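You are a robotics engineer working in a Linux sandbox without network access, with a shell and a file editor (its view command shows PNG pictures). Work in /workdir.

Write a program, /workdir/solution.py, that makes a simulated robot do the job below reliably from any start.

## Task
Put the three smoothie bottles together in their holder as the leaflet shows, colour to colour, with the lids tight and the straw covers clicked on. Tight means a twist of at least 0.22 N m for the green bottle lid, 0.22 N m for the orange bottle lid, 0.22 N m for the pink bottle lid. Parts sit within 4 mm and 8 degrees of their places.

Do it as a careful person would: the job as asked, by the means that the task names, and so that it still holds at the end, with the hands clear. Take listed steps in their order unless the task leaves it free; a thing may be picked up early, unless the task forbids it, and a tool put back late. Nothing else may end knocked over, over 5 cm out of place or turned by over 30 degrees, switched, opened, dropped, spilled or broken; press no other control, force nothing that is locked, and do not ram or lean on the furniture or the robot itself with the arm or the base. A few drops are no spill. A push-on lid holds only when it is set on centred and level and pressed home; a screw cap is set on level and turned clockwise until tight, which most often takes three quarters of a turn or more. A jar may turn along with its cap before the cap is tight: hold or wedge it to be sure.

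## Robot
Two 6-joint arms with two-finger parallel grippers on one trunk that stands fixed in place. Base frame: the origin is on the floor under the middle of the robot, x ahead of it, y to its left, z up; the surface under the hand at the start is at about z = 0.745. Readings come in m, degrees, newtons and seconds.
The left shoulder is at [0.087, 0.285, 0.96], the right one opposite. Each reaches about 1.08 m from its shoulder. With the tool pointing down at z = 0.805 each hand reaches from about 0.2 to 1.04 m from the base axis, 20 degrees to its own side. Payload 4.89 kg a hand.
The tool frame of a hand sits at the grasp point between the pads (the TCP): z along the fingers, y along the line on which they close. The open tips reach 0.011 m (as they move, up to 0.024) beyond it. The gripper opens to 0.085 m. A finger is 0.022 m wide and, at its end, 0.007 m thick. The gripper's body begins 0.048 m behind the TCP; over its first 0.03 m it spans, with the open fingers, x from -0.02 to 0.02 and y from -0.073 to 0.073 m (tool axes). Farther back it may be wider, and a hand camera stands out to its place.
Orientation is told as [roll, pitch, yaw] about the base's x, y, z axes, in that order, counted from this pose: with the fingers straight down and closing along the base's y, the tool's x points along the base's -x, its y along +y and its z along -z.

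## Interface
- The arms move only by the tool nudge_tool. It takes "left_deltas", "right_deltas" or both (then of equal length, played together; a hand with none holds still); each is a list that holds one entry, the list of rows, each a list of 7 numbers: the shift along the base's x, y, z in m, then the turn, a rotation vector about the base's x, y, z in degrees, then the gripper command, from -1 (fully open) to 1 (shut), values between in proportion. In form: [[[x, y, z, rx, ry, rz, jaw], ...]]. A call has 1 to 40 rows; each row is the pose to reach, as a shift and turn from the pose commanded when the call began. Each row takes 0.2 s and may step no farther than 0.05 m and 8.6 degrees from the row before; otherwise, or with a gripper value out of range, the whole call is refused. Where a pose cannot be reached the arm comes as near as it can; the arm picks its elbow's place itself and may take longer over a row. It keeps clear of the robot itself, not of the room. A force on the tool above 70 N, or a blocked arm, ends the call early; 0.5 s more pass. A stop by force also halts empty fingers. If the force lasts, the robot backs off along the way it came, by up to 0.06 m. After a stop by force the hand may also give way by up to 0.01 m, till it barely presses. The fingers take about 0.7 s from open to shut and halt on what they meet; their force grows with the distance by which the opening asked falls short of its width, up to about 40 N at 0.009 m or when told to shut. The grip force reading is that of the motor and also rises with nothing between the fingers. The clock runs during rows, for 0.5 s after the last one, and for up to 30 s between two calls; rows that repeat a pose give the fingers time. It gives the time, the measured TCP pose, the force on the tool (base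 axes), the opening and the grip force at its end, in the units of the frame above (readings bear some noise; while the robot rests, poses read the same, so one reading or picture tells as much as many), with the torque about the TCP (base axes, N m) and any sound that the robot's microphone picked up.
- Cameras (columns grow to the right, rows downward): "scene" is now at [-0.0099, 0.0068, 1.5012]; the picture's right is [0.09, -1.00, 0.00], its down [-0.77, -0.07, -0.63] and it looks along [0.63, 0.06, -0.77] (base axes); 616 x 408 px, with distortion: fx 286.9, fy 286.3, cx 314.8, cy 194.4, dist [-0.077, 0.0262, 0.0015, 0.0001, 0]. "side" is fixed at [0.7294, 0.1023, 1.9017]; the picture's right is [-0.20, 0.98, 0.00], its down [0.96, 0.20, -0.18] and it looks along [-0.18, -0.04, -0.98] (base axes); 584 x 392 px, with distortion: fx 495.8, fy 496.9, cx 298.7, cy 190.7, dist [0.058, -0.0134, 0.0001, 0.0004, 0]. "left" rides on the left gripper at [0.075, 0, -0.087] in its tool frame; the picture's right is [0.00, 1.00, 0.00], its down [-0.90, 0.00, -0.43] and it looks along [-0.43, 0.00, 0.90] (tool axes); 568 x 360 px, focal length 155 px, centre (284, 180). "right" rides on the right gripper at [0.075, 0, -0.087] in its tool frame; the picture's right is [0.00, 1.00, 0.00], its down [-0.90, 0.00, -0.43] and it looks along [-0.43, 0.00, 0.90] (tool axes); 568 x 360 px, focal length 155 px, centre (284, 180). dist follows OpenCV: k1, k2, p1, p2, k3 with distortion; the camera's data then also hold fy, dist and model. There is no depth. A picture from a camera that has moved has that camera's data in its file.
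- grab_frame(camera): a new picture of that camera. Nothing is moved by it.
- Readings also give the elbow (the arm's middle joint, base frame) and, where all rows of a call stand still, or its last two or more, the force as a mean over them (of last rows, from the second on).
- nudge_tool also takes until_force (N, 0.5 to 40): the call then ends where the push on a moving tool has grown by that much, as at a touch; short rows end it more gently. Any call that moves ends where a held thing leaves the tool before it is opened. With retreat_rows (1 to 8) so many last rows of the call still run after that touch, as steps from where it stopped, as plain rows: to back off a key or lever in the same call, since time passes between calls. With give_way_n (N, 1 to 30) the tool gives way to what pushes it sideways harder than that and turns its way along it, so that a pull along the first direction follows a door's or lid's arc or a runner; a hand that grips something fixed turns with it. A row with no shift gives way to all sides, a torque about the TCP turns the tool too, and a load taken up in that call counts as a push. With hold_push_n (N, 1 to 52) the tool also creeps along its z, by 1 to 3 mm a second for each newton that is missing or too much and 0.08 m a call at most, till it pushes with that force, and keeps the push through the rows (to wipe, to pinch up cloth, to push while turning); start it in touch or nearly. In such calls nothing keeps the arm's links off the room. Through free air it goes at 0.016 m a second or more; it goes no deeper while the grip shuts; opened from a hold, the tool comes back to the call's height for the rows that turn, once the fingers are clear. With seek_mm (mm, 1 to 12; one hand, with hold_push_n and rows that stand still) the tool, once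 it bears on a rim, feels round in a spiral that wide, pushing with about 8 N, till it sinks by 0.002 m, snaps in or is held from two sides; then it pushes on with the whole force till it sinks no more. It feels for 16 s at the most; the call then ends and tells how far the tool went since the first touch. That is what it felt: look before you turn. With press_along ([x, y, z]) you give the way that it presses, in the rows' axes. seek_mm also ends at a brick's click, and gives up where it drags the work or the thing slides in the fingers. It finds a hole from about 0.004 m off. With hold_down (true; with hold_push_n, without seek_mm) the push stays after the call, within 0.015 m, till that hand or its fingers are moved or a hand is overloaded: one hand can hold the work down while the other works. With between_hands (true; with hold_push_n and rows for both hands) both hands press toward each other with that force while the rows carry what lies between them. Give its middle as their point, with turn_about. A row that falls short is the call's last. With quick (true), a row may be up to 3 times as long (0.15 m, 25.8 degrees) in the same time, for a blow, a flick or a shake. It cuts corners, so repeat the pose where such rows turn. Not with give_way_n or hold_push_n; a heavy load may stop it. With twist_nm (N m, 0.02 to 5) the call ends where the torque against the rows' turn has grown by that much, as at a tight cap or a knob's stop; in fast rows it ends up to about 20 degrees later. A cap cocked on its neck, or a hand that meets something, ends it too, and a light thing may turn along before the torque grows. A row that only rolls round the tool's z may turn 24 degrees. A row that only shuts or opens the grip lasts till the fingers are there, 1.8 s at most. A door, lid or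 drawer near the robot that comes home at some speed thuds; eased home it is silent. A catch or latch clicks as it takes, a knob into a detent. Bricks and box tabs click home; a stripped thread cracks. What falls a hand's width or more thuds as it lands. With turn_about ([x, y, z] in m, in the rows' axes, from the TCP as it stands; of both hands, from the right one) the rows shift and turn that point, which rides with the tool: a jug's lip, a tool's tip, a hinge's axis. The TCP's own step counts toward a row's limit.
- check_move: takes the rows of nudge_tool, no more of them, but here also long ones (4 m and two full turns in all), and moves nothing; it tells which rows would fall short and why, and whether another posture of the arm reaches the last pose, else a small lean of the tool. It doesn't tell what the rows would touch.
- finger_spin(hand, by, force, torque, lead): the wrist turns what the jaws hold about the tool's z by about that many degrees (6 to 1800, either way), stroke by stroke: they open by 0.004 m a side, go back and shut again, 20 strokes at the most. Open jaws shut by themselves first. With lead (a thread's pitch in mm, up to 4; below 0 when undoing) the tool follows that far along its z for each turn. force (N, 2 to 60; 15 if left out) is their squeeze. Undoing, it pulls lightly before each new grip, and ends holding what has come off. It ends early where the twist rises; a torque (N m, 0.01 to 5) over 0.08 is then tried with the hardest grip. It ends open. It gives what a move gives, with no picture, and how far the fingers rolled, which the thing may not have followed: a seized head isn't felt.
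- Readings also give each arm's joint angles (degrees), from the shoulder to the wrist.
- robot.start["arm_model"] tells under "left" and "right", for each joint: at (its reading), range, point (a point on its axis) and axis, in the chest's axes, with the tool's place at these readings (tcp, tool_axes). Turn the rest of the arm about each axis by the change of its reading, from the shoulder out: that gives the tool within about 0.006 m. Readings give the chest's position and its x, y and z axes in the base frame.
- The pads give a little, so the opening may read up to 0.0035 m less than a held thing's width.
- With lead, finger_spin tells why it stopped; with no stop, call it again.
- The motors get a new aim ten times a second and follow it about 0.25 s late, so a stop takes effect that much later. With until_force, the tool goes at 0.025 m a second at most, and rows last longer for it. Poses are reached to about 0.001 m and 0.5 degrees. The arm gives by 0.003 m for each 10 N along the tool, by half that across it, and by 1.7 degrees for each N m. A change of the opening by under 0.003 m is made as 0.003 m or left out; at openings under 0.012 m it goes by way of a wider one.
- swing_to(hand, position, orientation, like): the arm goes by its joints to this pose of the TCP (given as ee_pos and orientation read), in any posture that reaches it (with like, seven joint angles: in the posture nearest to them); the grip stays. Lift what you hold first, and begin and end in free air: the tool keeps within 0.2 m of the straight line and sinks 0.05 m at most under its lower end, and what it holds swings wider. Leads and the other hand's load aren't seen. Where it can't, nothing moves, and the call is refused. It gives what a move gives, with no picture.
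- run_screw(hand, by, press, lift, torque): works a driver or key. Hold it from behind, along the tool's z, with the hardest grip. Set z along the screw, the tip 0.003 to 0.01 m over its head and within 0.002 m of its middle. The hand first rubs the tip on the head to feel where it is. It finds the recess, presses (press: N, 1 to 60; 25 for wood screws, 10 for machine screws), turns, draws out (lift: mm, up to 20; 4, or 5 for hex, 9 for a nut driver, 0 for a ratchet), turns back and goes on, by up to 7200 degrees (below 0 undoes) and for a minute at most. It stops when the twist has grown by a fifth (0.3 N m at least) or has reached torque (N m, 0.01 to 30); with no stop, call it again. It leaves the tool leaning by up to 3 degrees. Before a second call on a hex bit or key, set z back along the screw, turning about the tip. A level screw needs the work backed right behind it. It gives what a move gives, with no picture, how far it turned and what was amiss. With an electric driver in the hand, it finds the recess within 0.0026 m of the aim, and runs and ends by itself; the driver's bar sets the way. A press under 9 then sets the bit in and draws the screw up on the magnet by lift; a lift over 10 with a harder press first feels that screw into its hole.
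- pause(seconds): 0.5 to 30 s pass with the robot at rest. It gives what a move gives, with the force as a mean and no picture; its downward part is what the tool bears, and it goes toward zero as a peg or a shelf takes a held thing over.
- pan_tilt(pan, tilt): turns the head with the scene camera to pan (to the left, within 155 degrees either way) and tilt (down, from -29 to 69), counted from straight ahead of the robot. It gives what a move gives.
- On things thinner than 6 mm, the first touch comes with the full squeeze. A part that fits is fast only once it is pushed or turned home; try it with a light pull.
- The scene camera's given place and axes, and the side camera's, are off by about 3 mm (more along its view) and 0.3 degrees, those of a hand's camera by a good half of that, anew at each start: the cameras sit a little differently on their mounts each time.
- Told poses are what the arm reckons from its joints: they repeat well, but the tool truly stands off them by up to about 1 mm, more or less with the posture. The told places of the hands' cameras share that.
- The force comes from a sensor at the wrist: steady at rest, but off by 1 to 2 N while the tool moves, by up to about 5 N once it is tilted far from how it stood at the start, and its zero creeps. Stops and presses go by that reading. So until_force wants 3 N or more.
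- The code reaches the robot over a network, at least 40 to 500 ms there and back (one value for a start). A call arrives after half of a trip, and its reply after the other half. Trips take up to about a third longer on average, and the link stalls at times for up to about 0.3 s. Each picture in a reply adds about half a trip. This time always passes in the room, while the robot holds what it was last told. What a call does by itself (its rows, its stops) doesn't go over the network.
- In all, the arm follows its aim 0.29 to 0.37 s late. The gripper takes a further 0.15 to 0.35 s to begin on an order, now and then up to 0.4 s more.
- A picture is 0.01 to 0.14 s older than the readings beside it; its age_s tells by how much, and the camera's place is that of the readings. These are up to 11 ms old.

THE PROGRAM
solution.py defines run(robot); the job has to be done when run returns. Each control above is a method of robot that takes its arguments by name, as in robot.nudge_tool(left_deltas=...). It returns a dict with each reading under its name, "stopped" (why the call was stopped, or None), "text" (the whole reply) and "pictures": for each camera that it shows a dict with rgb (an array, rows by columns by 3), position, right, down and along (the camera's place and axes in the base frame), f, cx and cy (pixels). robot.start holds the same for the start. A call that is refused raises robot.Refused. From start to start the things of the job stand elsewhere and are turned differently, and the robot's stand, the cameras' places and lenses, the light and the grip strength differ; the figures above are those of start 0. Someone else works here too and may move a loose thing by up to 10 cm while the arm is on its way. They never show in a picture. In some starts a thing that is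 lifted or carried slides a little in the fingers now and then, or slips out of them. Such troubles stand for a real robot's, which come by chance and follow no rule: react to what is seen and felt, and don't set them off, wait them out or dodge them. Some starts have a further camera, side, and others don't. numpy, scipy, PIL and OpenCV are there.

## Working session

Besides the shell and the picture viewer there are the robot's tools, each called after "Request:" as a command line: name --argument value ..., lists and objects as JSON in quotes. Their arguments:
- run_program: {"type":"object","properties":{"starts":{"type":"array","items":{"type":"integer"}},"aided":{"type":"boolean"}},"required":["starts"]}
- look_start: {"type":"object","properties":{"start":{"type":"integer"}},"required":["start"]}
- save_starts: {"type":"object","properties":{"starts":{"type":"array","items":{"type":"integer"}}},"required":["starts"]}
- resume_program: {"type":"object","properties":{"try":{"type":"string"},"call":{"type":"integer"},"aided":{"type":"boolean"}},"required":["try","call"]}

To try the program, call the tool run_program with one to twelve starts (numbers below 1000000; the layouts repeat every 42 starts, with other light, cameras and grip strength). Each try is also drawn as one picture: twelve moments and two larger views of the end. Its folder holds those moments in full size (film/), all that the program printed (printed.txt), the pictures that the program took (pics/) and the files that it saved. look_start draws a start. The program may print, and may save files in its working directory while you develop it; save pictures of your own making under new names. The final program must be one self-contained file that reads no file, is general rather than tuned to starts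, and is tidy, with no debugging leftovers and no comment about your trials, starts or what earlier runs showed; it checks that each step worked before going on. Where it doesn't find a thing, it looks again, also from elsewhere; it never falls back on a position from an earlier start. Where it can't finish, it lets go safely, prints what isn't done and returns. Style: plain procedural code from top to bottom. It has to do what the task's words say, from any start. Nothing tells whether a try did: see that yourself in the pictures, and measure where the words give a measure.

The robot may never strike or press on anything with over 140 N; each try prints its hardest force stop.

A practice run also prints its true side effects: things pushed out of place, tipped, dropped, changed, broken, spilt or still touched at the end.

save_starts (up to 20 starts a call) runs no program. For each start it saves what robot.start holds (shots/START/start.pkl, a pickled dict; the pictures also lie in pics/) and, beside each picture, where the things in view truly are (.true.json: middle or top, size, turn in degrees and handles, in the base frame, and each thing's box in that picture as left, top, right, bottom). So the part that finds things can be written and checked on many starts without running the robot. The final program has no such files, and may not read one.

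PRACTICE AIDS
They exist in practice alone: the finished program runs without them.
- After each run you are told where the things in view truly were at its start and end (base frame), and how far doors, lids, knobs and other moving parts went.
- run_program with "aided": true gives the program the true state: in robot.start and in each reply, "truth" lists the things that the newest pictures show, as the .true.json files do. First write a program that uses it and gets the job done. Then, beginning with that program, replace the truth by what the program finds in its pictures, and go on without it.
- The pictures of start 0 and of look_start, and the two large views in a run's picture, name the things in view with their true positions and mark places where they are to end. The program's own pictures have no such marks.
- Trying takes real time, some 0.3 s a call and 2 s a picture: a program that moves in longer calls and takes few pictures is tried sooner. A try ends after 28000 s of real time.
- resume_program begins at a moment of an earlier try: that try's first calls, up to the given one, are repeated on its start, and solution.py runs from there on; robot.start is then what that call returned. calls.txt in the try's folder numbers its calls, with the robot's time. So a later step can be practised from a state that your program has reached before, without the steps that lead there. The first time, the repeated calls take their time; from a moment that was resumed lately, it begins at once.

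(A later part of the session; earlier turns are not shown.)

```bash
cd /workdir && cat src/a_head.py src/b_arm.py
```

```text
"""Put three smoothie bottles together in their holder, in the leaflet's order.

Bottles, strainers, lids, straws, covers. Each part is found with the hand cameras
by fitting its shape to several pictures, is stood up first if it lies, and is then
taken from above and fitted. Every step is checked by touch and by sight.
Lengths are in metres and angles in degrees, unless a comment says otherwise.
"""
from types import SimpleNamespace as Record

import cv2
import numpy as np
from scipy import ndimage
from scipy.spatial.transform import Rotation

HANDS = ("left", "right")
COLOURS = ("green", "orange", "pink")
UP = np.array([0.0, 0.0, 1.0])
TOOL_DOWN = np.diag([-1.0, 1.0, -1.0])
FULL_OPEN = 0.085
TABLE_Z = 0.745

# Each kind of thing as rounded boxes about its middle, in mm:
# middle x, y, z, half size x, y, z, and the radius of the upright edges.
SOLIDS = {
    "bottle": [(0, 0, -12, 27, 27, 50, 8), (0, 0, 50, 22, 22, 12, 22)],
    "strainer": [(0, 0, -4, 17, 17, 11, 17), (0, 0, 11, 21, 21, 4, 21)],
    "lid": [(0, 0, -5.75, 26, 26, 12.25, 26), (0, 0, 12, 9, 9, 6, 9)],
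    "straw": [(0, 0, 0, 4, 4, 84, 4)],
    "cover": [(0, 0, 0, 13.5, 13.5, 22, 13.5)],
    "holder": [(0, 0, 0, 39, 124, 25, 0), (0, 0, 20, 31, 160, 8, 15)],
    "pocket": [(0, 0, 0, 28, 28, 25, 0)],
    "stand": [(0, 0, 0, 21, 83, 22.5, 0)],
    "board": [(0, 0, 0, 160, 380, 6, 0)],
    "leaflet": [(0, 0, z, 96 * (0.59 - z / 265), 210, 22, 0) for z in range(-110, 111, 44)],
    "wall": [(0, 0, 0, 1500, 50, 1500, 0)],
    "mount": [(0, 0, 0, 150, 560, 30, 0)],
}
HEIGHT = {"bottle": 0.124, "strainer": 0.030, "lid": 0.036, "straw": 0.168, "cover": 0.044}
WIDTH = {"bottle": 0.054, "strainer": 0.042, "lid": 0.052, "straw": 0.008, "cover": 0.027}
POCKETS = dict(zip(COLOURS, np.array([(0, 0.085, 0), (0, 0, 0), (0, -0.085, 0)])))
STRAW_PLACES = np.array([(0, y, 0.0615) for y in (0.055, 0, -0.055)])
CAMERA = np.array([0.075, 0.0, -0.087])

# The arms: first pivot, link lengths and the wrist's offset from the arm's plane.
PIVOT = {"left": np.array([0.06, 0.42, 0.96]), "right": np.array([0.06, -0.42, 0.96])}
SIDE = {"left": 1, "right": -1}
UPPER_ARM, FOREARM, WRIST_OFFSET, WRIST_LINK, TOOL_LENGTH = 0.425, 0.392, 0.134, 0.100, 0.242

state = Record()


class Setback(Exception):
    """A step did not work out."""


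# ---------------------------------------------------------------- geometry

def unit(v):
    return v / np.maximum(np.linalg.norm(v, axis=-1, keepdims=True), 1e-12)


def turn(axis, angle):
    return Rotation.from_rotvec(np.asarray(axis, float) * angle, degrees=True).as_matrix()


def turn_vector(R):
    return Rotation.from_matrix(R).as_rotvec(degrees=True)


def angle_between(a, b):
    return float(np.degrees(np.arctan2(np.linalg.norm(np.cross(a, b)), a @ b)))


def level(angle):
    """The level direction with this heading."""
    return np.array([np.cos(np.radians(angle)), np.sin(np.radians(angle)), 0.0])


def heading(v):
    return float(np.degrees(np.arctan2(v[1], v[0])))


def frame(z, y):
    """Axes with the given z and with y as near as can be to the given one."""
    z = unit(z)
    x = unit(np.cross(y, z))
    return np.column_stack([x, np.cross(z, x), z])


def tool_down(yaw):
    return turn(UP, yaw) @ TOOL_DOWN


def at_height(p, z):
    return np.array([p[0], p[1], z])


def thing(kind, p, R=None, colour=None, boxes=None):
    boxes = np.array(SOLIDS[kind]) / 1000 if boxes is None else np.array(boxes, float)
    return Record(kind=kind, colour=colour, p=np.array(p, float), boxes=boxes,
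                  R=np.eye(3) if R is None else R, fitted=False)


def moved(t, p, R):
    return Record(**{**vars(t), "p": p, "R": R})


def tilt(t):
    return angle_between(t.R[:, 2], UP)


def distance_to(t, points):
    """Signed distance of points from the surface of a thing."""
    local = (points - t.p) @ t.R
    nearest = np.inf
    for box in t.boxes:
        q = np.abs(local - box[:3]) - box[3:6]
        x, y, z = q[..., 0] + box[6], q[..., 1] + box[6], q[..., 2]
        r = np.hypot(np.maximum(x, 0), np.maximum(y, 0)) + np.minimum(np.maximum(x, y), 0) - box[6]
        d = np.hypot(np.maximum(r, 0), np.maximum(z, 0)) + np.minimum(np.maximum(r, z), 0)
        nearest = np.minimum(nearest, d)
    return nearest


def surface_points(t):
    """Points on the upright faces of a part, in its own axes."""
    points = []
    for box in t.boxes:
        ring = cross_section(box[3], box[6], 16)
        for z in np.linspace(-box[5], box[5], int(box[5] / 0.006) + 2):
            points.append(np.column_stack([ring, np.full(len(ring), z)]) + box[:3])
    return np.concatenate(points)


def cross_section(half, corner, count):
    """Points round a square with rounded corners, which is a circle if corner equals half."""
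    a = np.arange(count) * 2 * np.pi / count
    ray = np.column_stack([np.cos(a), np.sin(a)])
    big, small = np.abs(ray).max(1), np.abs(ray).min(1)
    flat = half - corner
    along = flat * (big + small)
    on_corner = along + np.sqrt(np.maximum(along ** 2 - 2 * flat ** 2 + corner ** 2, 0))
    return ray * np.where(half * small / big <= flat, half / big, on_corner)[:, None]


def lowest_z(t):
    return float((surface_points(t) @ t.R[2]).min() + t.p[2])


def highest_z(t):
    return float((surface_points(t) @ t.R[2]).max() + t.p[2])


# ---------------------------------------------------------------- the arms and the room round them

def tip_reach(opening):
    """How far the finger tips stand beyond the TCP."""
    return np.sqrt(0.057 ** 2 - (opening / 2 - 0.004) ** 2) - 0.033


def block(xs, ys, zs, radius):
    return np.array([(x, y, z, radius) for x in xs for y in ys for z in zs])


def chain(a, b, count, radius):
    """Spheres from a to b; both may hold many points."""
    s = np.linspace(0, 1, count)[:, None]
    middles = np.asarray(a)[..., None, :] * (1 - s) + np.asarray(b)[..., None, :] * s
    return np.concatenate([middles, np.full(middles.shape[:-1] + (1,), radius)], -1)


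def hand_spheres(opening):
    """The gripper with its camera as spheres (x, y, z, radius) in the tool frame."""
    h, tip = opening / 2, tip_reach(opening)
    finger = [block((-0.011, 0, 0.011), (h, h + 0.007), (tip, tip - 0.007), 0),
              block((-0.011, 0, 0.011), (h, h + 0.012), tip - np.array([0.015, 0.025, 0.036]), 0)]
    for x in (-0.006, 0.006):
        finger.append(chain((x, h + 0.018, tip - 0.050), (x, 0.056, tip - 0.100), 5, 0.013))
        finger.append(chain((x, h + 0.011, tip - 0.050), (x, 0.020, -0.085), 4, 0.011))
    finger = np.concatenate(finger)
    return np.concatenate([
        finger, finger * (1, -1, 1, 1),
        block((-0.010, 0.010), (-0.014, 0, 0.014), (-0.059,), 0.011),
        chain((0, 0, -0.105), (0, 0, -0.205), 6, 0.040),
        block((0.055, 0.070, 0.084), (-0.012, 0.012), (-0.087, -0.108), 0.015),
        block((-0.043,), (-0.012, 0.012), (-0.085, -0.100, -0.116), 0.015)])


def wrist_axes(hand, p, z):
    """The wrist's middle, the arm's forward and sideways directions, and the wrist link's."""
    wrist = p - TOOL_LENGTH * z
    d = wrist - PIVOT[hand]
    span = np.maximum(np.hypot(d[..., 0], d[..., 1]), WRIST_OFFSET)
    a = np.arctan2(d[..., 1], d[..., 0]) + SIDE[hand] * np.arcsin(WRIST_OFFSET / span)
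    ahead = np.stack([np.cos(a), np.sin(a), 0 * a], -1)
    across = np.cross(UP, ahead)
    return wrist, ahead, across, unit(np.cross(z, across))


def wrist_roll(hand, p, R):
    """The last joint's angle, counted clockwise as seen from behind the tool."""
    link = wrist_axes(hand, p, R[..., 2])[3]
    return np.degrees(np.arctan2((link * R[..., 1]).sum(-1), -(link * R[..., 0]).sum(-1)))


def rolled_frame(hand, p, z, roll):
    """The tool's axes for a given direction of the fingers and angle of the last joint."""
    link = wrist_axes(hand, p, z)[3]
    a = np.radians(roll)[..., None]
    x = -(link * np.cos(a) + np.cross(z, link) * np.sin(a))
    return np.stack([x, np.cross(z, x), z], -1)


def arm_spheres(hand, p, R):
    """The arm's links as spheres for each tool pose, and whether the arm reaches it easily."""
    wrist, ahead, across, link = wrist_axes(hand, p, R[..., 2])
    knuckle = wrist - WRIST_LINK * link
    d = knuckle - PIVOT[hand]
    out, rise = (d * ahead).sum(-1), d[..., 2]
    cosine = (out ** 2 + rise ** 2 - UPPER_ARM ** 2 - FOREARM ** 2) / (2 * UPPER_ARM * FOREARM)
    bend = np.arccos(np.clip(cosine, -1, 1))
    lean = np.arctan2(out, rise) - np.arctan2(FOREARM * np.sin(bend), UPPER_ARM + FOREARM * np.cos(bend))
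    elbow = PIVOT[hand] + UPPER_ARM * (np.sin(lean)[..., None] * ahead + np.cos(lean)[..., None] * UP)
    forearm_end = knuckle + SIDE[hand] * 0.127 * across
    flex = np.degrees(lean + bend + np.arctan2(link[..., 2], (link * ahead).sum(-1)))
    easy = ((bend > np.radians(20)) & (bend < np.radians(152)) & (flex > -20) & (flex < 250)
            & (out > 0.08) & (np.abs((R[..., 2] * across).sum(-1)) < 0.9)
            & (np.abs(wrist_roll(hand, p, R)) < 171))
    spheres = np.concatenate([
        chain(wrist, wrist - 0.02 * R[..., 2], 2, 0.055),
        chain(wrist, knuckle - 0.02 * link, 4, 0.055),
        chain(knuckle, forearm_end + SIDE[hand] * 0.02 * across, 4, 0.055),
        chain(forearm_end, elbow, 7, 0.058)], -2)
    return spheres, easy


def clearance(hand, path, opening, load=None, skip=()):
    """The least gap between the room and the arm with its load, along a path of tool poses."""
    p, R = path
    links, easy = arm_spheres(hand, p, R)
    if not easy.all():
        return -1.0
    own = hand_spheres(opening)
    if load is not None:
        points = surface_points(load) @ load.R.T + load.p
        own = np.concatenate([own, np.column_stack([points, np.zeros(len(points))])])
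    middles = np.concatenate([(own[:, :3] @ R.swapaxes(1, 2) + p[:, None]).reshape(-1, 3),
                              links[..., :3].reshape(-1, 3)])
    radii = np.concatenate([np.tile(own[:, 3], len(p)), links[..., 3].ravel()])
    gap = min(0.05, (middles[:, 2] - radii).min() - TABLE_Z)
    for t in state.things:
        if gap < -0.002:
            return gap
        if any(t is other for other in skip):
            continue
        extent = np.abs(t.R) @ (np.abs(t.boxes[:, :3]) + t.boxes[:, 3:6]).max(0) + gap
        near = middles[:, 2] - radii < t.p[2] + extent[2]
        for axis in (0, 1):
            near &= np.abs(middles[:, axis] - t.p[axis]) - radii < extent[axis]
        if near.any():
            gap = min(gap, (distance_to(t, middles[near]) - radii[near]).min())
    other = other_hand(hand)
    q, Q = state.aim[other]
    idle = np.concatenate([arm_spheres(other, q, Q)[0], chain(q, q - 0.2 * Q[:, 2], 4, 0.1)])
    big = radii > 0.012
    between = np.linalg.norm(middles[big, None] - idle[:, :3], axis=-1) - radii[big, None] - idle[:, 3]
    return min(gap, between.min() - 0.02)


def single(p, R):
    return p[None], R[None]


def stretch(hand, start, end, step=0.04):
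    """Tool poses along a straight line, in steps that one row may take; the start is left out."""
    (p0, R0), (p1, R1) = start, end
    roll0, roll1 = wrist_roll(hand, p0, R0), wrist_roll(hand, p1, R1)
    count = max(1, int(np.ceil(np.linalg.norm(p1 - p0) / step)))
    while True:
        s = np.linspace(0, 1, count + 1)[:, None]
        p = p0 + s * (p1 - p0)
        R = rolled_frame(hand, p, unit(R0[:, 2] + s * (R1[:, 2] - R0[:, 2])), roll0 + s[:, 0] * (roll1 - roll0))
        widest = np.linalg.norm(turn_vector(R[1:] @ R[:-1].swapaxes(1, 2)), axis=1).max()
        if widest <= 8.0 or count > 200:
            return p[1:], R[1:]
        count = max(count + 1, int(count * widest / 8.0))


def through(hand, poses, step=0.04):
    """The path through several poses, dwelling on each so that no corner is cut."""
    ps, Rs = [], []
    for start, end in zip(poses, poses[1:]):
        if np.linalg.norm(end[0] - start[0]) > 1e-6 or not np.allclose(end[1], start[1]):
            p, R = stretch(hand, start, end, step)
            ps += [p, p[-1:]]
            Rs += [R, R[-1:]]
    return (np.concatenate(ps), np.concatenate(Rs)) if ps else single(*poses[-1])


def route(hand, start, end, opening, load=None, skip=()):
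    """Poses that lead from start to end clear of everything: straight, or else up and over."""
    ends = [clearance(hand, single(*pose), opening, load, skip) for pose in (start, end)]
    if ends[1] < 0:
        return None

    def clear(a, b, wanted):
        return clearance(hand, stretch(hand, a, b, 0.015), opening, load, skip) >= wanted

    wanted = 0.018 if load is None else 0.028
    if np.linalg.norm(end[0] - start[0]) < 0.25 and clear(start, end, 0.018):
        return [start, end]
    middle = np.array([0.45, (start[0][1] + end[0][1]) / 2, 0])
    for detour in (False, True):
        for z in np.arange(min(start[0][2], end[0][2]), 1.19, 0.025):
            above = [(at_height(p, max(p[2], z)), R) for p, R in (start, end)]
            if detour:
                roll = (wrist_roll(hand, *start) + wrist_roll(hand, *end)) / 2
                above.insert(1, (at_height(middle, z), rolled_frame(hand, middle, -UP, roll)))
            if (all(clear(a, b, wanted) for a, b in zip(above, above[1:]))
                    and (ends[0] < 0 or clear(start, above[0], min(ends[0], 0.006) - 0.003))
                    and clear(above[-1], end, min(ends[1], 0.006) - 0.003)):
                return [start, *above, end]
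    return None


# ---------------------------------------------------------------- moving

def other_hand(hand):
    return HANDS[1 - HANDS.index(hand)]


def reading(hand, name):
    return state.reply[f"{hand}_{name}"]


def tool_pose(hand):
    R = Rotation.from_euler("xyz", reading(hand, "orientation"), degrees=True).as_matrix()
    return np.array(reading(hand, "ee_pos")), R @ TOOL_DOWN


def send(hand, rows, **options):
    """One call of nudge_tool; rows hold the shift and the turn. Tells whether it was stopped."""
    jaw = float(np.clip(1 - 2 * state.jaw[hand] / FULL_OPEN, -1, 1))
    rows = [[*map(float, row), jaw] for row in rows]
    state.reply = state.robot.nudge_tool(**{f"{hand}_deltas": [rows]}, **options)
    return bool(state.reply["stopped"])


def follow(hand, path, **options):
    """Run along a path of tool poses. Tells whether the arm was stopped on the way."""
    p, R = path
    while len(p):
        p0, R0 = state.aim[hand]
        turns = turn_vector(R @ R0.T)
        steps = np.linalg.norm(np.diff(turns, axis=0), axis=1)
        count = min(40, 1 + int(np.argmax(np.append(steps > 8.5, True))))
        stopped = send(hand, np.column_stack([p - p0, turns])[:count], **options)
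        q, Q = tool_pose(hand)
        miss, twist = q - p[count - 1], turn_vector(Q @ R[count - 1].T)
        if stopped or "hold_push_n" in options:
            state.aim[hand] = q, Q
            return stopped
        if np.linalg.norm(miss) > 0.004 or np.linalg.norm(twist) > 3:
            state.aim[hand] = q, Q
            raise Setback(f"the {hand} arm fell short of a pose")
        state.aim[hand] = p[count - 1] + 0.3 * miss, turn(twist, 0.3) @ R[count - 1]
        p, R = p[count:], R[count:]
    return False


def go_straight(hand, p, R=None, step=0.04, **options):
    end = p, state.aim[hand][1] if R is None else R
    return follow(hand, through(hand, [state.aim[hand], end], step), **options)


def travel(hand, p, R, skip=()):
    """Go to a pose through free air, with whatever the hand holds."""
    load = state.load[hand]
    opening = load.width if load else state.jaw[hand]
    poses = route(hand, state.aim[hand], (p, R), opening, load, skip)
    if poses is None:
        raise Setback(f"the {hand} arm has no free way")
    if follow(hand, through(hand, poses)):
        raise Setback(f"the {hand} arm was stopped on its way")


def set_jaws(hand, opening):
    state.jaw[hand] = opening
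    send(hand, [np.zeros(6)])


def park(hand):
    """Take an arm out of the other's way."""
    spot = np.array([0.42, SIDE[hand] * 0.52, 1.10])
    if np.linalg.norm(state.aim[hand][0] - spot) > 0.02:
        roll = np.clip(wrist_roll(hand, *state.aim[hand]), -90, 90)
        travel(hand, spot, rolled_frame(hand, spot, -UP, roll))


def wake(robot):
    state.robot, state.reply = robot, robot.start
    state.aim = {hand: tool_pose(hand) for hand in HANDS}
    state.jaw = {hand: FULL_OPEN for hand in HANDS}
    state.load = {hand: None for hand in HANDS}
    state.things = [thing("mount", (0.02, 0, 0.78))]
    state.camera_shift = {hand: np.zeros(3) for hand in HANDS}
    state.table = (0.4, -0.6), (0.9, 0.6)
    state.wood = {hand: np.array([0.35, 0.45]) for hand in HANDS}
    state.looks = {}
```

```bash
cd /workdir && cat src/c_sight.py src/d_look.py
```

```text
# ---------------------------------------------------------------- seeing

SHADES = ("green", "orange", "pink", "pale", "blue", "dark")
STANCES = {"bottle": (0, 90), "strainer": (0, 79), "lid": (0, 145), "cover": (0, 90)}
MARK = {"bottle": 0.011, "strainer": 0.004, "lid": -0.005, "cover": 0.0}  # middle of the coloured part
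COMPASS = np.array([level(a)[:2] for a in np.arange(16) * 22.5 + 5], np.float32)


def ring(half, z, corner=None, x=0, y=0):
    points = cross_section(half, half if corner is None else corner, 20) + (x, y)
    return np.column_stack([points, np.full(20, z)])


def corners(xs, ys, zs):
    return np.array([(x, y, z) for x in xs for y in ys for z in zs], float)


def outlines_of(kind, colour):
    """What a thing looks like: convex shapes (mm), each with its shade, weight and the way it faces."""
    flat = np.zeros(3)
    if kind == "bottle":
        band = corners((26.5,), (-25, 25), (-6, 28))
        return [*[(band @ turn(UP, a).T, colour, 1, level(a)) for a in (0, 90, 180, 270)],
                (np.vstack([ring(27, -61, 8), ring(27, 32, 8)]), "pale", 0.7, flat),
                (np.vstack([ring(22, 44), ring(21, 62)]), "pale", 0.7, flat),
                (ring(18, 62), "dark", 0.7, UP)]
    if kind == "strainer":
        return [(np.vstack([ring(21, 7), ring(21, 15)]), "pale", 1, flat),
                (np.vstack([ring(17, -15), ring(17, 7)]), "pale", 0.7, flat),
                (ring(14, 15), "dark", 0.7, UP)]
    if kind == "lid":
        return [(np.vstack([ring(26, -18), ring(26, 6.5)]), colour, 1, flat),
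                (np.vstack([ring(9, 6.5), ring(9, 18)]), colour, 0.3, flat),
                (ring(5.5, 18), "dark", 2, UP), (ring(22, -18), "dark", 0.5, -UP)]
    if kind == "cover":
        return [(np.vstack([ring(13.5, -22), ring(13.2, 20)]), colour, 1, flat),
                (ring(12, -22), "dark", 1, -UP)]
    if kind == "straw":
        return [(np.vstack([ring(4, -38), ring(4, 84)]), "dark", 1, flat), (ring(3.5, 84), "dark", 3, UP)]
    if kind == "stand":
        return [(points + 1000 * place, *rest) for place in STRAW_PLACES for points, *rest in outlines_of("straw", None)]
    if kind == "pocket":
        return [(corners((-28.3, 28.3), (-28.3, 28.3), (25,)), "dark", 1, UP)]
    if kind == "holder":
        shapes = [(corners((-38.5, 38.5), (-124, 124), (-25, 25)), "blue", 0.3, flat)]
        for name, place in POCKETS.items():
            shapes.append((corners((-38, -29.5), (-24.5, 24.5), (25,)) + 1000 * place, name, 1, UP))
            shapes.append((outlines_of("pocket", None)[0][0] + 1000 * place, "dark", 0.5, UP))
        return shapes
    return [(np.vstack([corners((-96,), (-210, 210), (-132,)), corners((0,), (-210, 210), (132,))]), "pale", 1, flat)]


def looks(kind, colour):
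    """The outlines of a thing as arrays."""
    if (kind, colour) not in state.looks:
        points, shades, weights, facings = zip(*outlines_of(kind, colour))
        state.looks[kind, colour] = Record(
            points=np.array([np.resize(p, (40, 3)) / 1000 for p in points], np.float32),
            layers=np.array([SHADES.index(s) for s in shades]), weights=np.array(weights), facings=np.array(facings))
    return state.looks[kind, colour]


def project(view, points):
    local = (points - view.p) @ view.R
    return view.centre + view.f * local[..., :2] / np.maximum(local[..., 2:], 0.01)


def sample(view, layer, pixels):
    """The shades at these pixels; not a number where nothing can be seen."""
    rows, columns = view.size
    x = np.clip(pixels[..., 0], 0, columns - 1).astype(np.float32)
    y = (np.clip(pixels[..., 1], 0, rows - 1) + layer * rows).astype(np.float32)
    flat = x.shape[0], -1
    return cv2.remap(view.shades, x.reshape(flat), y.reshape(flat), cv2.INTER_LINEAR).reshape(x.shape)


def covered(view, shapes):
    """The pixels that convex shapes cover, each given by its corners."""
    mask = np.zeros(view.size, np.uint8)
    for shape in shapes:
        points = chain(shape[:, None], shape[None], 9, 0)[..., :3].reshape(-1, 3)
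        points = points[(points - view.p) @ view.R[:, 2] > 0.01]
        if len(points):
            cv2.fillConvexPoly(mask, cv2.convexHull(np.round(project(view, points)).astype(np.int32)), 1)
    return mask > 0


def finger_mask(view, opening):
    """Where the gripper hides the room."""
    h, tip = opening / 2, tip_reach(opening)
    pad = corners((-0.012, 0.012), (h - 0.001, h + 0.009), (tip + 0.001, tip - 0.04))
    links = np.vstack([corners((-0.012, 0.016), (h + 0.002, h + 0.022), (tip - 0.042,)),
                       corners((0.018,), (0.008, 0.066), (-0.075, -0.10))])
    palm = corners((-0.004, 0.012), (0, 0.03), (-0.048, -0.10))
    return covered(view, [view.tool[0] + (shape * (1, side, 1)) @ view.tool[1].T
                          for shape in (pad, links, palm) for side in (-1, 1)])


def silhouette(view, t):
    return covered(view, looks(t.kind, t.colour).points @ t.R.T + t.p)


def wood_tint(view, tint, hidden):
    """The tint that bare wood would have at each pixel."""
    rows, columns = np.indices(view.size)
    rays = np.dstack([columns - view.centre[0], rows - view.centre[1], np.full(view.size, view.f)]) @ view.R.T
    spots = view.p[:2] + rays[..., :2] * (view.p[2] - TABLE_Z) / np.maximum(-rays[..., 2:], 1e-3)
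    table = ((spots > state.table[0]) & (spots < state.table[1])).all(-1) & ~hidden
    for t in state.things:
        if t.kind == "leaflet":
            table &= ~silhouette(view, t)
    warmth = tint.sum(-1)
    wood = table & (np.abs(tint[..., 0] - tint[..., 1] + 0.07) < 0.25)
    if wood.sum() > 4000:
        state.wood[view.hand] = np.median(tint[wood & (warmth > np.percentile(warmth[wood], 80) - 0.3)], axis=0)
    usual = state.wood[view.hand]
    wood &= np.abs(warmth - usual.sum()) < 0.3
    sums = cv2.blur(cv2.blur(np.dstack([tint * wood[..., None], wood]).astype(np.float32), (61, 61)), (41, 41))
    return (sums[..., :2] + 0.03 * usual) / (sums[..., 2:] + 0.03)


def make_view(hand, picture, tool, opening):
    """A picture as layers that tell how much each pixel is of each shade, judged against the wood."""
    view = Record(hand=hand, tool=tool, p=picture["position"] + tool[1] @ state.camera_shift[hand],
                  R=np.column_stack([picture["right"], picture["down"], picture["along"]]), f=picture["f"],
                  centre=np.array([picture["cx"], picture["cy"]]) - 0.5, size=picture["rgb"].shape[:2])
    hidden = finger_mask(view, opening)
    hidden[[0, -1]] = hidden[:, [0, -1]] = True
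    rgb = cv2.GaussianBlur(picture["rgb"].astype(np.float32), (0, 0), 0.6)
    tint = -np.diff(np.log(rgb + 8), axis=-1)
    u, v = np.moveaxis(tint - wood_tint(view, tint, hidden | (rgb[..., 0] < 60)), -1, 0)
    glare = 0.15 * np.clip((rgb[..., 0] - 200) / 55, 0, 1)
    plain = np.clip((0.55 - np.abs(u - v)) / 0.25, 0, 1)
    lit = np.clip((rgb.max(-1) - 25) / 30, 0, 1)
    layers = [(v - u - 0.25) / 0.55 * np.clip(-u / 0.25, 0, 1),
              (u + v + glare - 0.13) / 0.3 * np.clip((u + glare + 0.05) / 0.15, 0, 1) * np.clip(v / 0.1 + 1, 0, 1),
              (u - v - 0.2) / 0.45 * np.clip(u / 0.15 + 1, 0, 1),
              (-u - v - 0.07) / 0.35 * plain * lit,
              (-u - v - 0.2) / 0.6 * plain]
    layers = np.array([*np.clip(layers, 0, 1), -np.log(rgb.mean(-1) + 8) / 0.6], np.float32)
    layers[:, hidden] = np.nan
    view.shades = layers.reshape(-1, view.size[1])
    return view


def match(t, p, R, views, reach):
    """For each of many poses of a thing, how long its outlines show in the views, and how long they are."""
    model = looks(t.kind, t.colour)
    points = (model.points.reshape(-1, 3) @ R.swapaxes(1, 2) + p[:, None]).reshape(len(p), -1, 40, 3)
    facings = model.facings @ R.swapaxes(1, 2)
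    along = np.array([1 / 6, 1 / 2, 5 / 6], np.float32)[:, None]
    depth = np.array([0.6, 1.0, 1.4], np.float32)[:, None]
    shown = length = 0
    for view in views:
        pixels = project(view, points).astype(np.float32)
        hull = np.take_along_axis(pixels, (COMPASS @ pixels.swapaxes(2, 3)).argmax(-1)[..., None], 2)
        sides = np.roll(hull, -1, 2) - hull
        lengths = np.hypot(sides[..., 0], sides[..., 1])
        out = max(1.2, reach * view.f / np.linalg.norm(t.p - view.p)) * sides[..., ::-1] * (1, -1)
        out = (out / (lengths[..., None] + 1e-6))[..., None, :] * depth
        on_edge = hull[..., None, :] + sides[..., None, :] * along
        layers = model.layers[:, None, None]
        step = np.clip(sample(view, layers, on_edge - out) - sample(view, layers, on_edge + out), -1, 1)
        toward = (facings * unit(view.p - points[:, :, :20].mean(2))).sum(-1)
        weights = model.weights * np.where(model.facings.any(1), np.clip(toward / 0.25, 0, 1), 1)
        weights = (weights[..., None] * lengths)[..., None] / 3
        shown = shown + np.nansum(step * weights, axis=(1, 2, 3))
        length = length + (np.isfinite(step) * weights).sum((1, 2, 3))
    return shown, length


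def refine(t, views, shift, swing, rounds=12, axes=np.eye(3)):
    """Fit the pose of a thing to the views by a narrowing random search.

    shift and swing give the first spread along and about the three axes.
    """
    random = np.random.default_rng(0)
    p, R = t.p, t.R
    for scale in np.geomspace(1, 0.0005 / np.max(shift), rounds):
        steps = random.normal(size=(2, 32, 3)) * scale
        steps = np.concatenate([steps, -steps], 1)
        shifts, turns = (steps[0] * shift) @ axes.T, (steps[1] * swing) @ axes.T
        turned = Rotation.from_rotvec(turns, degrees=True).as_matrix() @ R
        shown, length = match(t, p + shifts, turned, views, scale * np.max(shift))
        best = np.argsort(0.15 * length - shown)[:8]
        p, R = p + shifts[best].mean(0), turn(turns[best].mean(0), 1) @ R
    return judged(moved(t, p, R), views)


def judged(t, views):
    """The thing with its merit, for comparing fits to the same views, and the share of it that shows."""
    shown, length = match(t, *single(t.p, t.R), views, 0.002)
    t.merit, t.share = shown[0] - 0.15 * length[0], shown[0] / max(length[0], 30)
    return t


def floor_z(points):
    """The height of the table or the board under these points."""
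    on_board = distance_to(state.board, points * (1, 1, 0) + (0, 0, state.board.p[2])) < 0
    return np.where(on_board, TABLE_Z + 0.012, TABLE_Z)


def rested(t):
    """The thing, lowered or raised till it rests on the table or the board."""
    points = surface_points(t) @ t.R.T + t.p
    return moved(t, t.p + UP * (floor_z(points) - points[:, 2]).max(), t.R)


def find_near(kind, colour, spot, views, spread):
    """The best fit of a part near a spot, in any of the ways that it may stand or lie."""
    random = np.random.default_rng(0)
    fits = []
    for lean in STANCES[kind]:
        t = rested(thing(kind, spot, turn((0, 1, 0), lean), colour))
        count = 160 if lean else 80
        R = Rotation.from_rotvec(np.outer(np.linspace(0, 360, count), UP), degrees=True).as_matrix() @ t.R
        p = t.p + random.normal(size=(count, 3)) * (spread, spread, 0.003) - R[:, :, 2] * (1, 1, 0) * MARK[kind]
        shown, length = match(t, p, R, views, 0.008)
        best = np.argmax(shown - 0.15 * length)
        fits.append(refine(moved(t, p[best], R[best]), views, (0.006, 0.006, 0.003), (5, 5, 12), 7))
    best = max(fits, key=lambda t: t.merit)
    flipped = moved(best, best.p + 2 * MARK[kind] * best.R[:, 2], best.R * (1, -1, -1))
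    fits = [refine(t, views, 0.003, 7) for t in (best, flipped)]
    return max(fits, key=lambda t: t.merit)


def find_flat(t, views, spread, swing, reach):
    """The best fit of a large thing that stands level, somewhere round its given pose."""
    random = np.random.default_rng(0)
    p = t.p + random.uniform(-1, 1, (600, 3)) * spread
    R = Rotation.from_rotvec(np.outer(random.uniform(-swing, swing, 600), UP), degrees=True).as_matrix() @ t.R
    shown, length = match(t, p, R, views, reach)
    fits = [refine(moved(t, p[i], R[i]), views, (0.7 * reach, 0.7 * reach, 0), (0, 0, 4))
            for i in np.argsort(0.15 * length - shown)[:4]]
    return max(fits, key=lambda fit: fit.merit)


def likely_spots(shade, views, z, count):
    """The places at one height where most views agree on a shade."""
    xs, ys = (np.arange(low, high, 0.005) for low, high in zip(*state.table))
    points = np.stack(np.meshgrid(xs, ys, [z], indexing="ij"), -1)[:, :, 0]
    seen = np.array([sample(view, SHADES.index(shade), project(view, points)) for view in views])
    votes = np.nansum(seen, 0) / np.maximum(np.isfinite(seen).sum(0), 1.5)
    votes[distance_to(state.holder, points * (1, 1, 0) + UP * state.holder.p[2]) < 0] = 0
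    local = (points - state.leaflet.p) @ state.leaflet.R
    votes[(local[..., 0] > -0.1) & (np.abs(local[..., 1]) < 0.21 + np.maximum(local[..., 0] - 0.05, 0))] = 0
    votes = ndimage.gaussian_filter(votes ** 2, 2.5) - ndimage.gaussian_filter(votes ** 2, 9)
    peaks = (votes == ndimage.maximum_filter(votes, 9)) & (votes > 0.02)
    return points[peaks][np.argsort(-votes[peaks])[:count]]


def best_views(point, views, count):
    """The nearest views that show a point."""
    showing = [view for view in views if np.isfinite(sample(view, 0, project(view, point[None, None]))).all()]
    return sorted(showing, key=lambda view: np.linalg.norm(view.p - point))[:count]


def candidates(kind, colour, views):
    """Fits of a part wherever the views hint at it, the best first."""
    spots = [*likely_spots(colour or "pale", views, TABLE_Z + 0.022, 4 if colour else 10)]
    if kind == "bottle":
        spots += [*likely_spots(colour, views, TABLE_Z + 0.08, 3)]
    fits = []
    for spot in spots:
        near = best_views(spot, views, 5)
        if len(near) >= 2:
            fits.append(find_near(kind, colour, spot, near, 0.008))
    return sorted(fits, key=lambda t: -t.share)
# ---------------------------------------------------------------- looking round

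# The share of its outlines that a part has to show, to count as seen.
SHOWING = {"bottle": 0.22, "strainer": 0.32, "lid": 0.45, "straw": 0.22, "cover": 0.40}


def take_view(hand):
    picture = state.robot.grab_frame(camera=hand)["pictures"][hand]
    return make_view(hand, picture, tool_pose(hand), reading(hand, "opening"))


def loose(kind=None, colour=None):
    """The known parts that are not yet fitted."""
    return [t for t in state.things if t.kind in HEIGHT and not t.fitted and kind in (None, t.kind)
            and (colour is None or t.colour in (None, colour))]


def forget(t):
    state.things = [other for other in state.things if other is not t]


def overlaps(t, others):
    points = 0.7 * surface_points(t) @ t.R.T + t.p
    return any(distance_to(other, points).min() < -0.003 for other in others if other.kind != "board")


def believed(fit):
    """A fitted pose, put straight and on the table where it nearly is so."""
    if tilt(fit) < 8:
        fit = moved(fit, fit.p, frame(UP, fit.R[:, 1]))
    resting = rested(fit)
    return resting if abs(resting.p[2] - fit.p[2]) < 0.008 else fit


def look_from_above(hand, p, yaw):
    """A view from high up, in a list that is empty if the arm can't get there."""
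    try:
        travel(hand, at_height(p, TABLE_Z + 0.355), tool_down(yaw))
    except Setback:
        return []
    return [take_view(hand)]


def overview(yaw, shift):
    """Views of the whole table from both hands."""
    views = []
    for hand in HANDS:
        park(other_hand(hand))
        for x, y in ((0, 0.40), (0.17, 0.40), (0.17, 0.12), (0, 0.12)):
            p = state.board.p + (x - 0.045, SIDE[hand] * (y + shift), 0)
            views += look_from_above(hand, np.minimum(p, (0.75, 1, 1)), yaw)
    return views


def find_holder():
    """Find the holder, and with it the table and the board that it stands on."""
    park("right")
    views = []
    for x, y in ((0.62, 0.10), (0.48, 0.0), (0.70, 0.25), (0.55, -0.15)):
        views += look_from_above("left", (x, y), 0)
        holder = find_flat(thing("holder", (0.55, 0, TABLE_Z + 0.037)), views, (0.25, 0.3, 0), 12, 0.02)
        if holder.share > 0.3:
            break
    else:
        raise Setback("the holder is not to be seen")
    x, y = holder.p[:2]
    state.holder = holder
    state.board = thing("board", (x + 0.045, y, TABLE_Z + 0.006))
    state.table = (x - 0.17, y - 0.78), (x + 0.50, y + 0.78)
    state.things += [holder, state.board, thing("wall", (x, y - 0.88, 1)),
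                     thing("wall", (x + 0.70, y, 1), turn(UP, 90))]


def find_furniture(views):
    """Find the leaflet and the stand with its straws, both behind the holder."""
    behind = at_height(state.holder.p, TABLE_Z)
    state.leaflet = find_flat(thing("leaflet", behind + (0.35, 0, 0.1325)), views, (0.08, 0.2, 0), 10, 0.02)
    stand = thing("stand", behind + (0.145, 0, 0.0345))
    stand = find_flat(stand, best_views(stand.p, views, 4), (0.04, 0.04, 0), 2, 0.004)
    state.things += [state.leaflet, stand]
    state.things += [thing("straw", stand.p + stand.R @ place) for place in STRAW_PLACES]


def find_parts(views, wanted, doubted=()):
    """Add the wanted parts (kind, colour, how many) that the views show, but none at a doubted place."""
    for kind, colour, count in wanted:
        for fit in map(believed, candidates(kind, colour, views) if count else ()):
            if (count and fit.share > 0.85 * SHOWING[kind] and not overlaps(fit, state.things)
                    and not any(t.kind == kind and np.linalg.norm(t.p - fit.p) < 0.02 for t in doubted)):
                state.things.append(fit)
                count -= 1


def missing():
    """The parts whose places are not known, each as kind, colour and how many."""
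    known = [(t.kind, t.colour) for t in state.things + list(state.load.values()) if t is not None]
    wanted = [(kind, colour, 1) for kind in ("bottle", "lid", "cover") for colour in COLOURS] + [("strainer", None, 3)]
    return [(kind, colour, count - known.count((kind, colour))) for kind, colour, count in wanted]


def survey():
    find_holder()
    views = overview(0, 0)
    find_furniture(views)
    find_parts(views, missing())


def search_again(attempt):
    """Look over the table anew, from other places, for the parts that are missing."""
    views = overview((0, 70, -70)[attempt % 3], (0.04, -0.04)[attempt % 2])
    follow_holder(views)
    keep_track(views, loose())
    find_parts(views, missing(), state.doubted if attempt else ())


def keep_track(views, parts):
    """Correct the poses of parts that these views show, and find those that have been moved."""
    gone = []
    for t in parts:
        near = [view for view in best_views(t.p, views, 4) if in_sight(t, t.p, view.p)]
        if t.kind != "straw" and len(near) >= 3:
            fit = refine(t, near, 0.004, 6, 8)
            if fit.share > 0.85 * SHOWING[t.kind]:
                fit = believed(fit)
                t.p, t.R = fit.p, fit.R
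            elif fit.share < 0.5 * SHOWING[t.kind]:
                forget(t)
                gone.append((t.kind, t.colour, 1))
    find_parts(views, gone)


def follow_holder(views):
    """Find the holder anew and take all that is fitted along with it."""
    holder = state.holder
    fit = refine(holder, views, (0.004, 0.004, 0), (0, 0, 2))
    if fit.share < 0.2:
        fit = find_flat(holder, views, (0.12, 0.12, 0), 40, 0.02)
    if fit.share < 0.2:
        raise Setback("the holder is not to be seen")
    change = fit.R @ holder.R.T
    for t in state.things:
        if t.fitted:
            t.p, t.R = fit.p + change @ (t.p - holder.p), change @ t.R
    holder.p, holder.R = fit.p, fit.R


def in_sight(t, point, camera):
    ray = chain(point, camera, 30, 0)[3:, :3]
    return all(distance_to(other, ray).min() > 0.002 for other in state.things
               if other is not t and other.kind != "straw")


def view_pose(hand, t, point, azimuth):
    """The nearest free pose from which the camera sees a point from about this side."""
    lowest = TABLE_Z + (0.17 if loose("bottle") else 0)
    for slope in (0.55, 0.25):
        for rise in (0.16, 0.20, 0.24, 0.29, 0.35):
            for side in azimuth + np.array([0, -20, 20]):
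                camera, R = point + rise * (UP + slope * level(side)), tool_down(side + 180)
                p = camera - R @ CAMERA
                if p[2] > lowest and clearance(hand, single(p, R), FULL_OPEN) >= 0.02 and in_sight(t, point, camera):
                    return p, R
    return None


def views_round(hand, t, azimuths):
    """Close views of a part from several sides."""
    point = t.p + t.R[:, 2] * (0.07 if t.kind == "straw" and tilt(t) < 45 else 0)
    poses = [pose for pose in (view_pose(hand, t, point, azimuth) for azimuth in azimuths) if pose]
    poses.sort(key=lambda pose: wrist_roll(hand, *pose), reverse=bool(wrist_roll(hand, *state.aim[hand]) > 0))
    views = []
    for pose in poses:
        if route(hand, state.aim[hand], pose, FULL_OPEN):
            travel(hand, *pose)
            views.append(take_view(hand))
    if len(views) < 2:
        raise Setback(f"the {t.kind} can't be seen from two sides")
    return views


def study(hand, t):
    """Measure a loose part from all round, and its neighbours with it."""
    first = heading(t.R[:, 2]) if tilt(t) > 45 else 45
    views = views_round(hand, t, first + np.array([0, 90, 180, 270]))
    if t.kind == "straw":
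        fit = refine(t, views, (0.004, 0.004, 0), 0)
    else:
        fit = believed(find_near(t.kind, t.colour, t.p + MARK[t.kind] * t.R[:, 2], views, 0.006))
    forget(t)
    if fit.share < SHOWING[t.kind] or (t.kind != "straw" and overlaps(fit, [o for o in state.things if o.fitted])):
        state.doubted.append(t)
        keep_track(views, loose())
        find_parts(views, [(t.kind, t.colour, 1)] if t.kind != "straw" else [])
        raise Setback(f"the {t.kind} is not where it was")
    t.p, t.R, t.share = fit.p, fit.R, fit.share
    state.things.append(t)
    keep_track(views, [other for other in loose() if other is not t and np.linalg.norm(other.p - t.p) < 0.25])


def overhead_pose(hand, point, R):
    """The lowest free pose with the camera straight over a point."""
    load = state.load[hand]
    for rise in np.arange(0.13, 0.38, 0.01):
        p = point + rise * UP - R @ CAMERA
        if clearance(hand, single(p, R), load.width if load else FULL_OPEN, load) >= 0.03:
            return p, R
    raise Setback(f"the {hand} hand can't look from above")


def calibrate(hand):
    """Find where the hand's camera truly sits, from two opposite views of the holder's middle pocket."""
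    park(other_hand(hand))
    views, seen = [], []
    for yaw in (-90, 90):
        travel(hand, *overhead_pose(hand, state.holder.p + 0.12 * UP, tool_down(yaw)))
        view = take_view(hand)
        views.append(view)
        follow_holder(views)
        pocket = thing("pocket", state.holder.p, state.holder.R)
        seen.append(refine(pocket, [view], (0.002, 0.002, 0), (0, 0, 1)).p)
    shift = view.tool[1].T @ (seen[0] - seen[1]) / 2
    if np.linalg.norm(shift) > 0.007:
        raise Setback("the holder did not keep still")
    state.camera_shift[hand] += shift
    note('calibrated', hand, (shift * 1000).round(1), np.mean(seen, 0).round(4), state.holder.p.round(4), round(heading(state.holder.R[:, 0]), 2))
```

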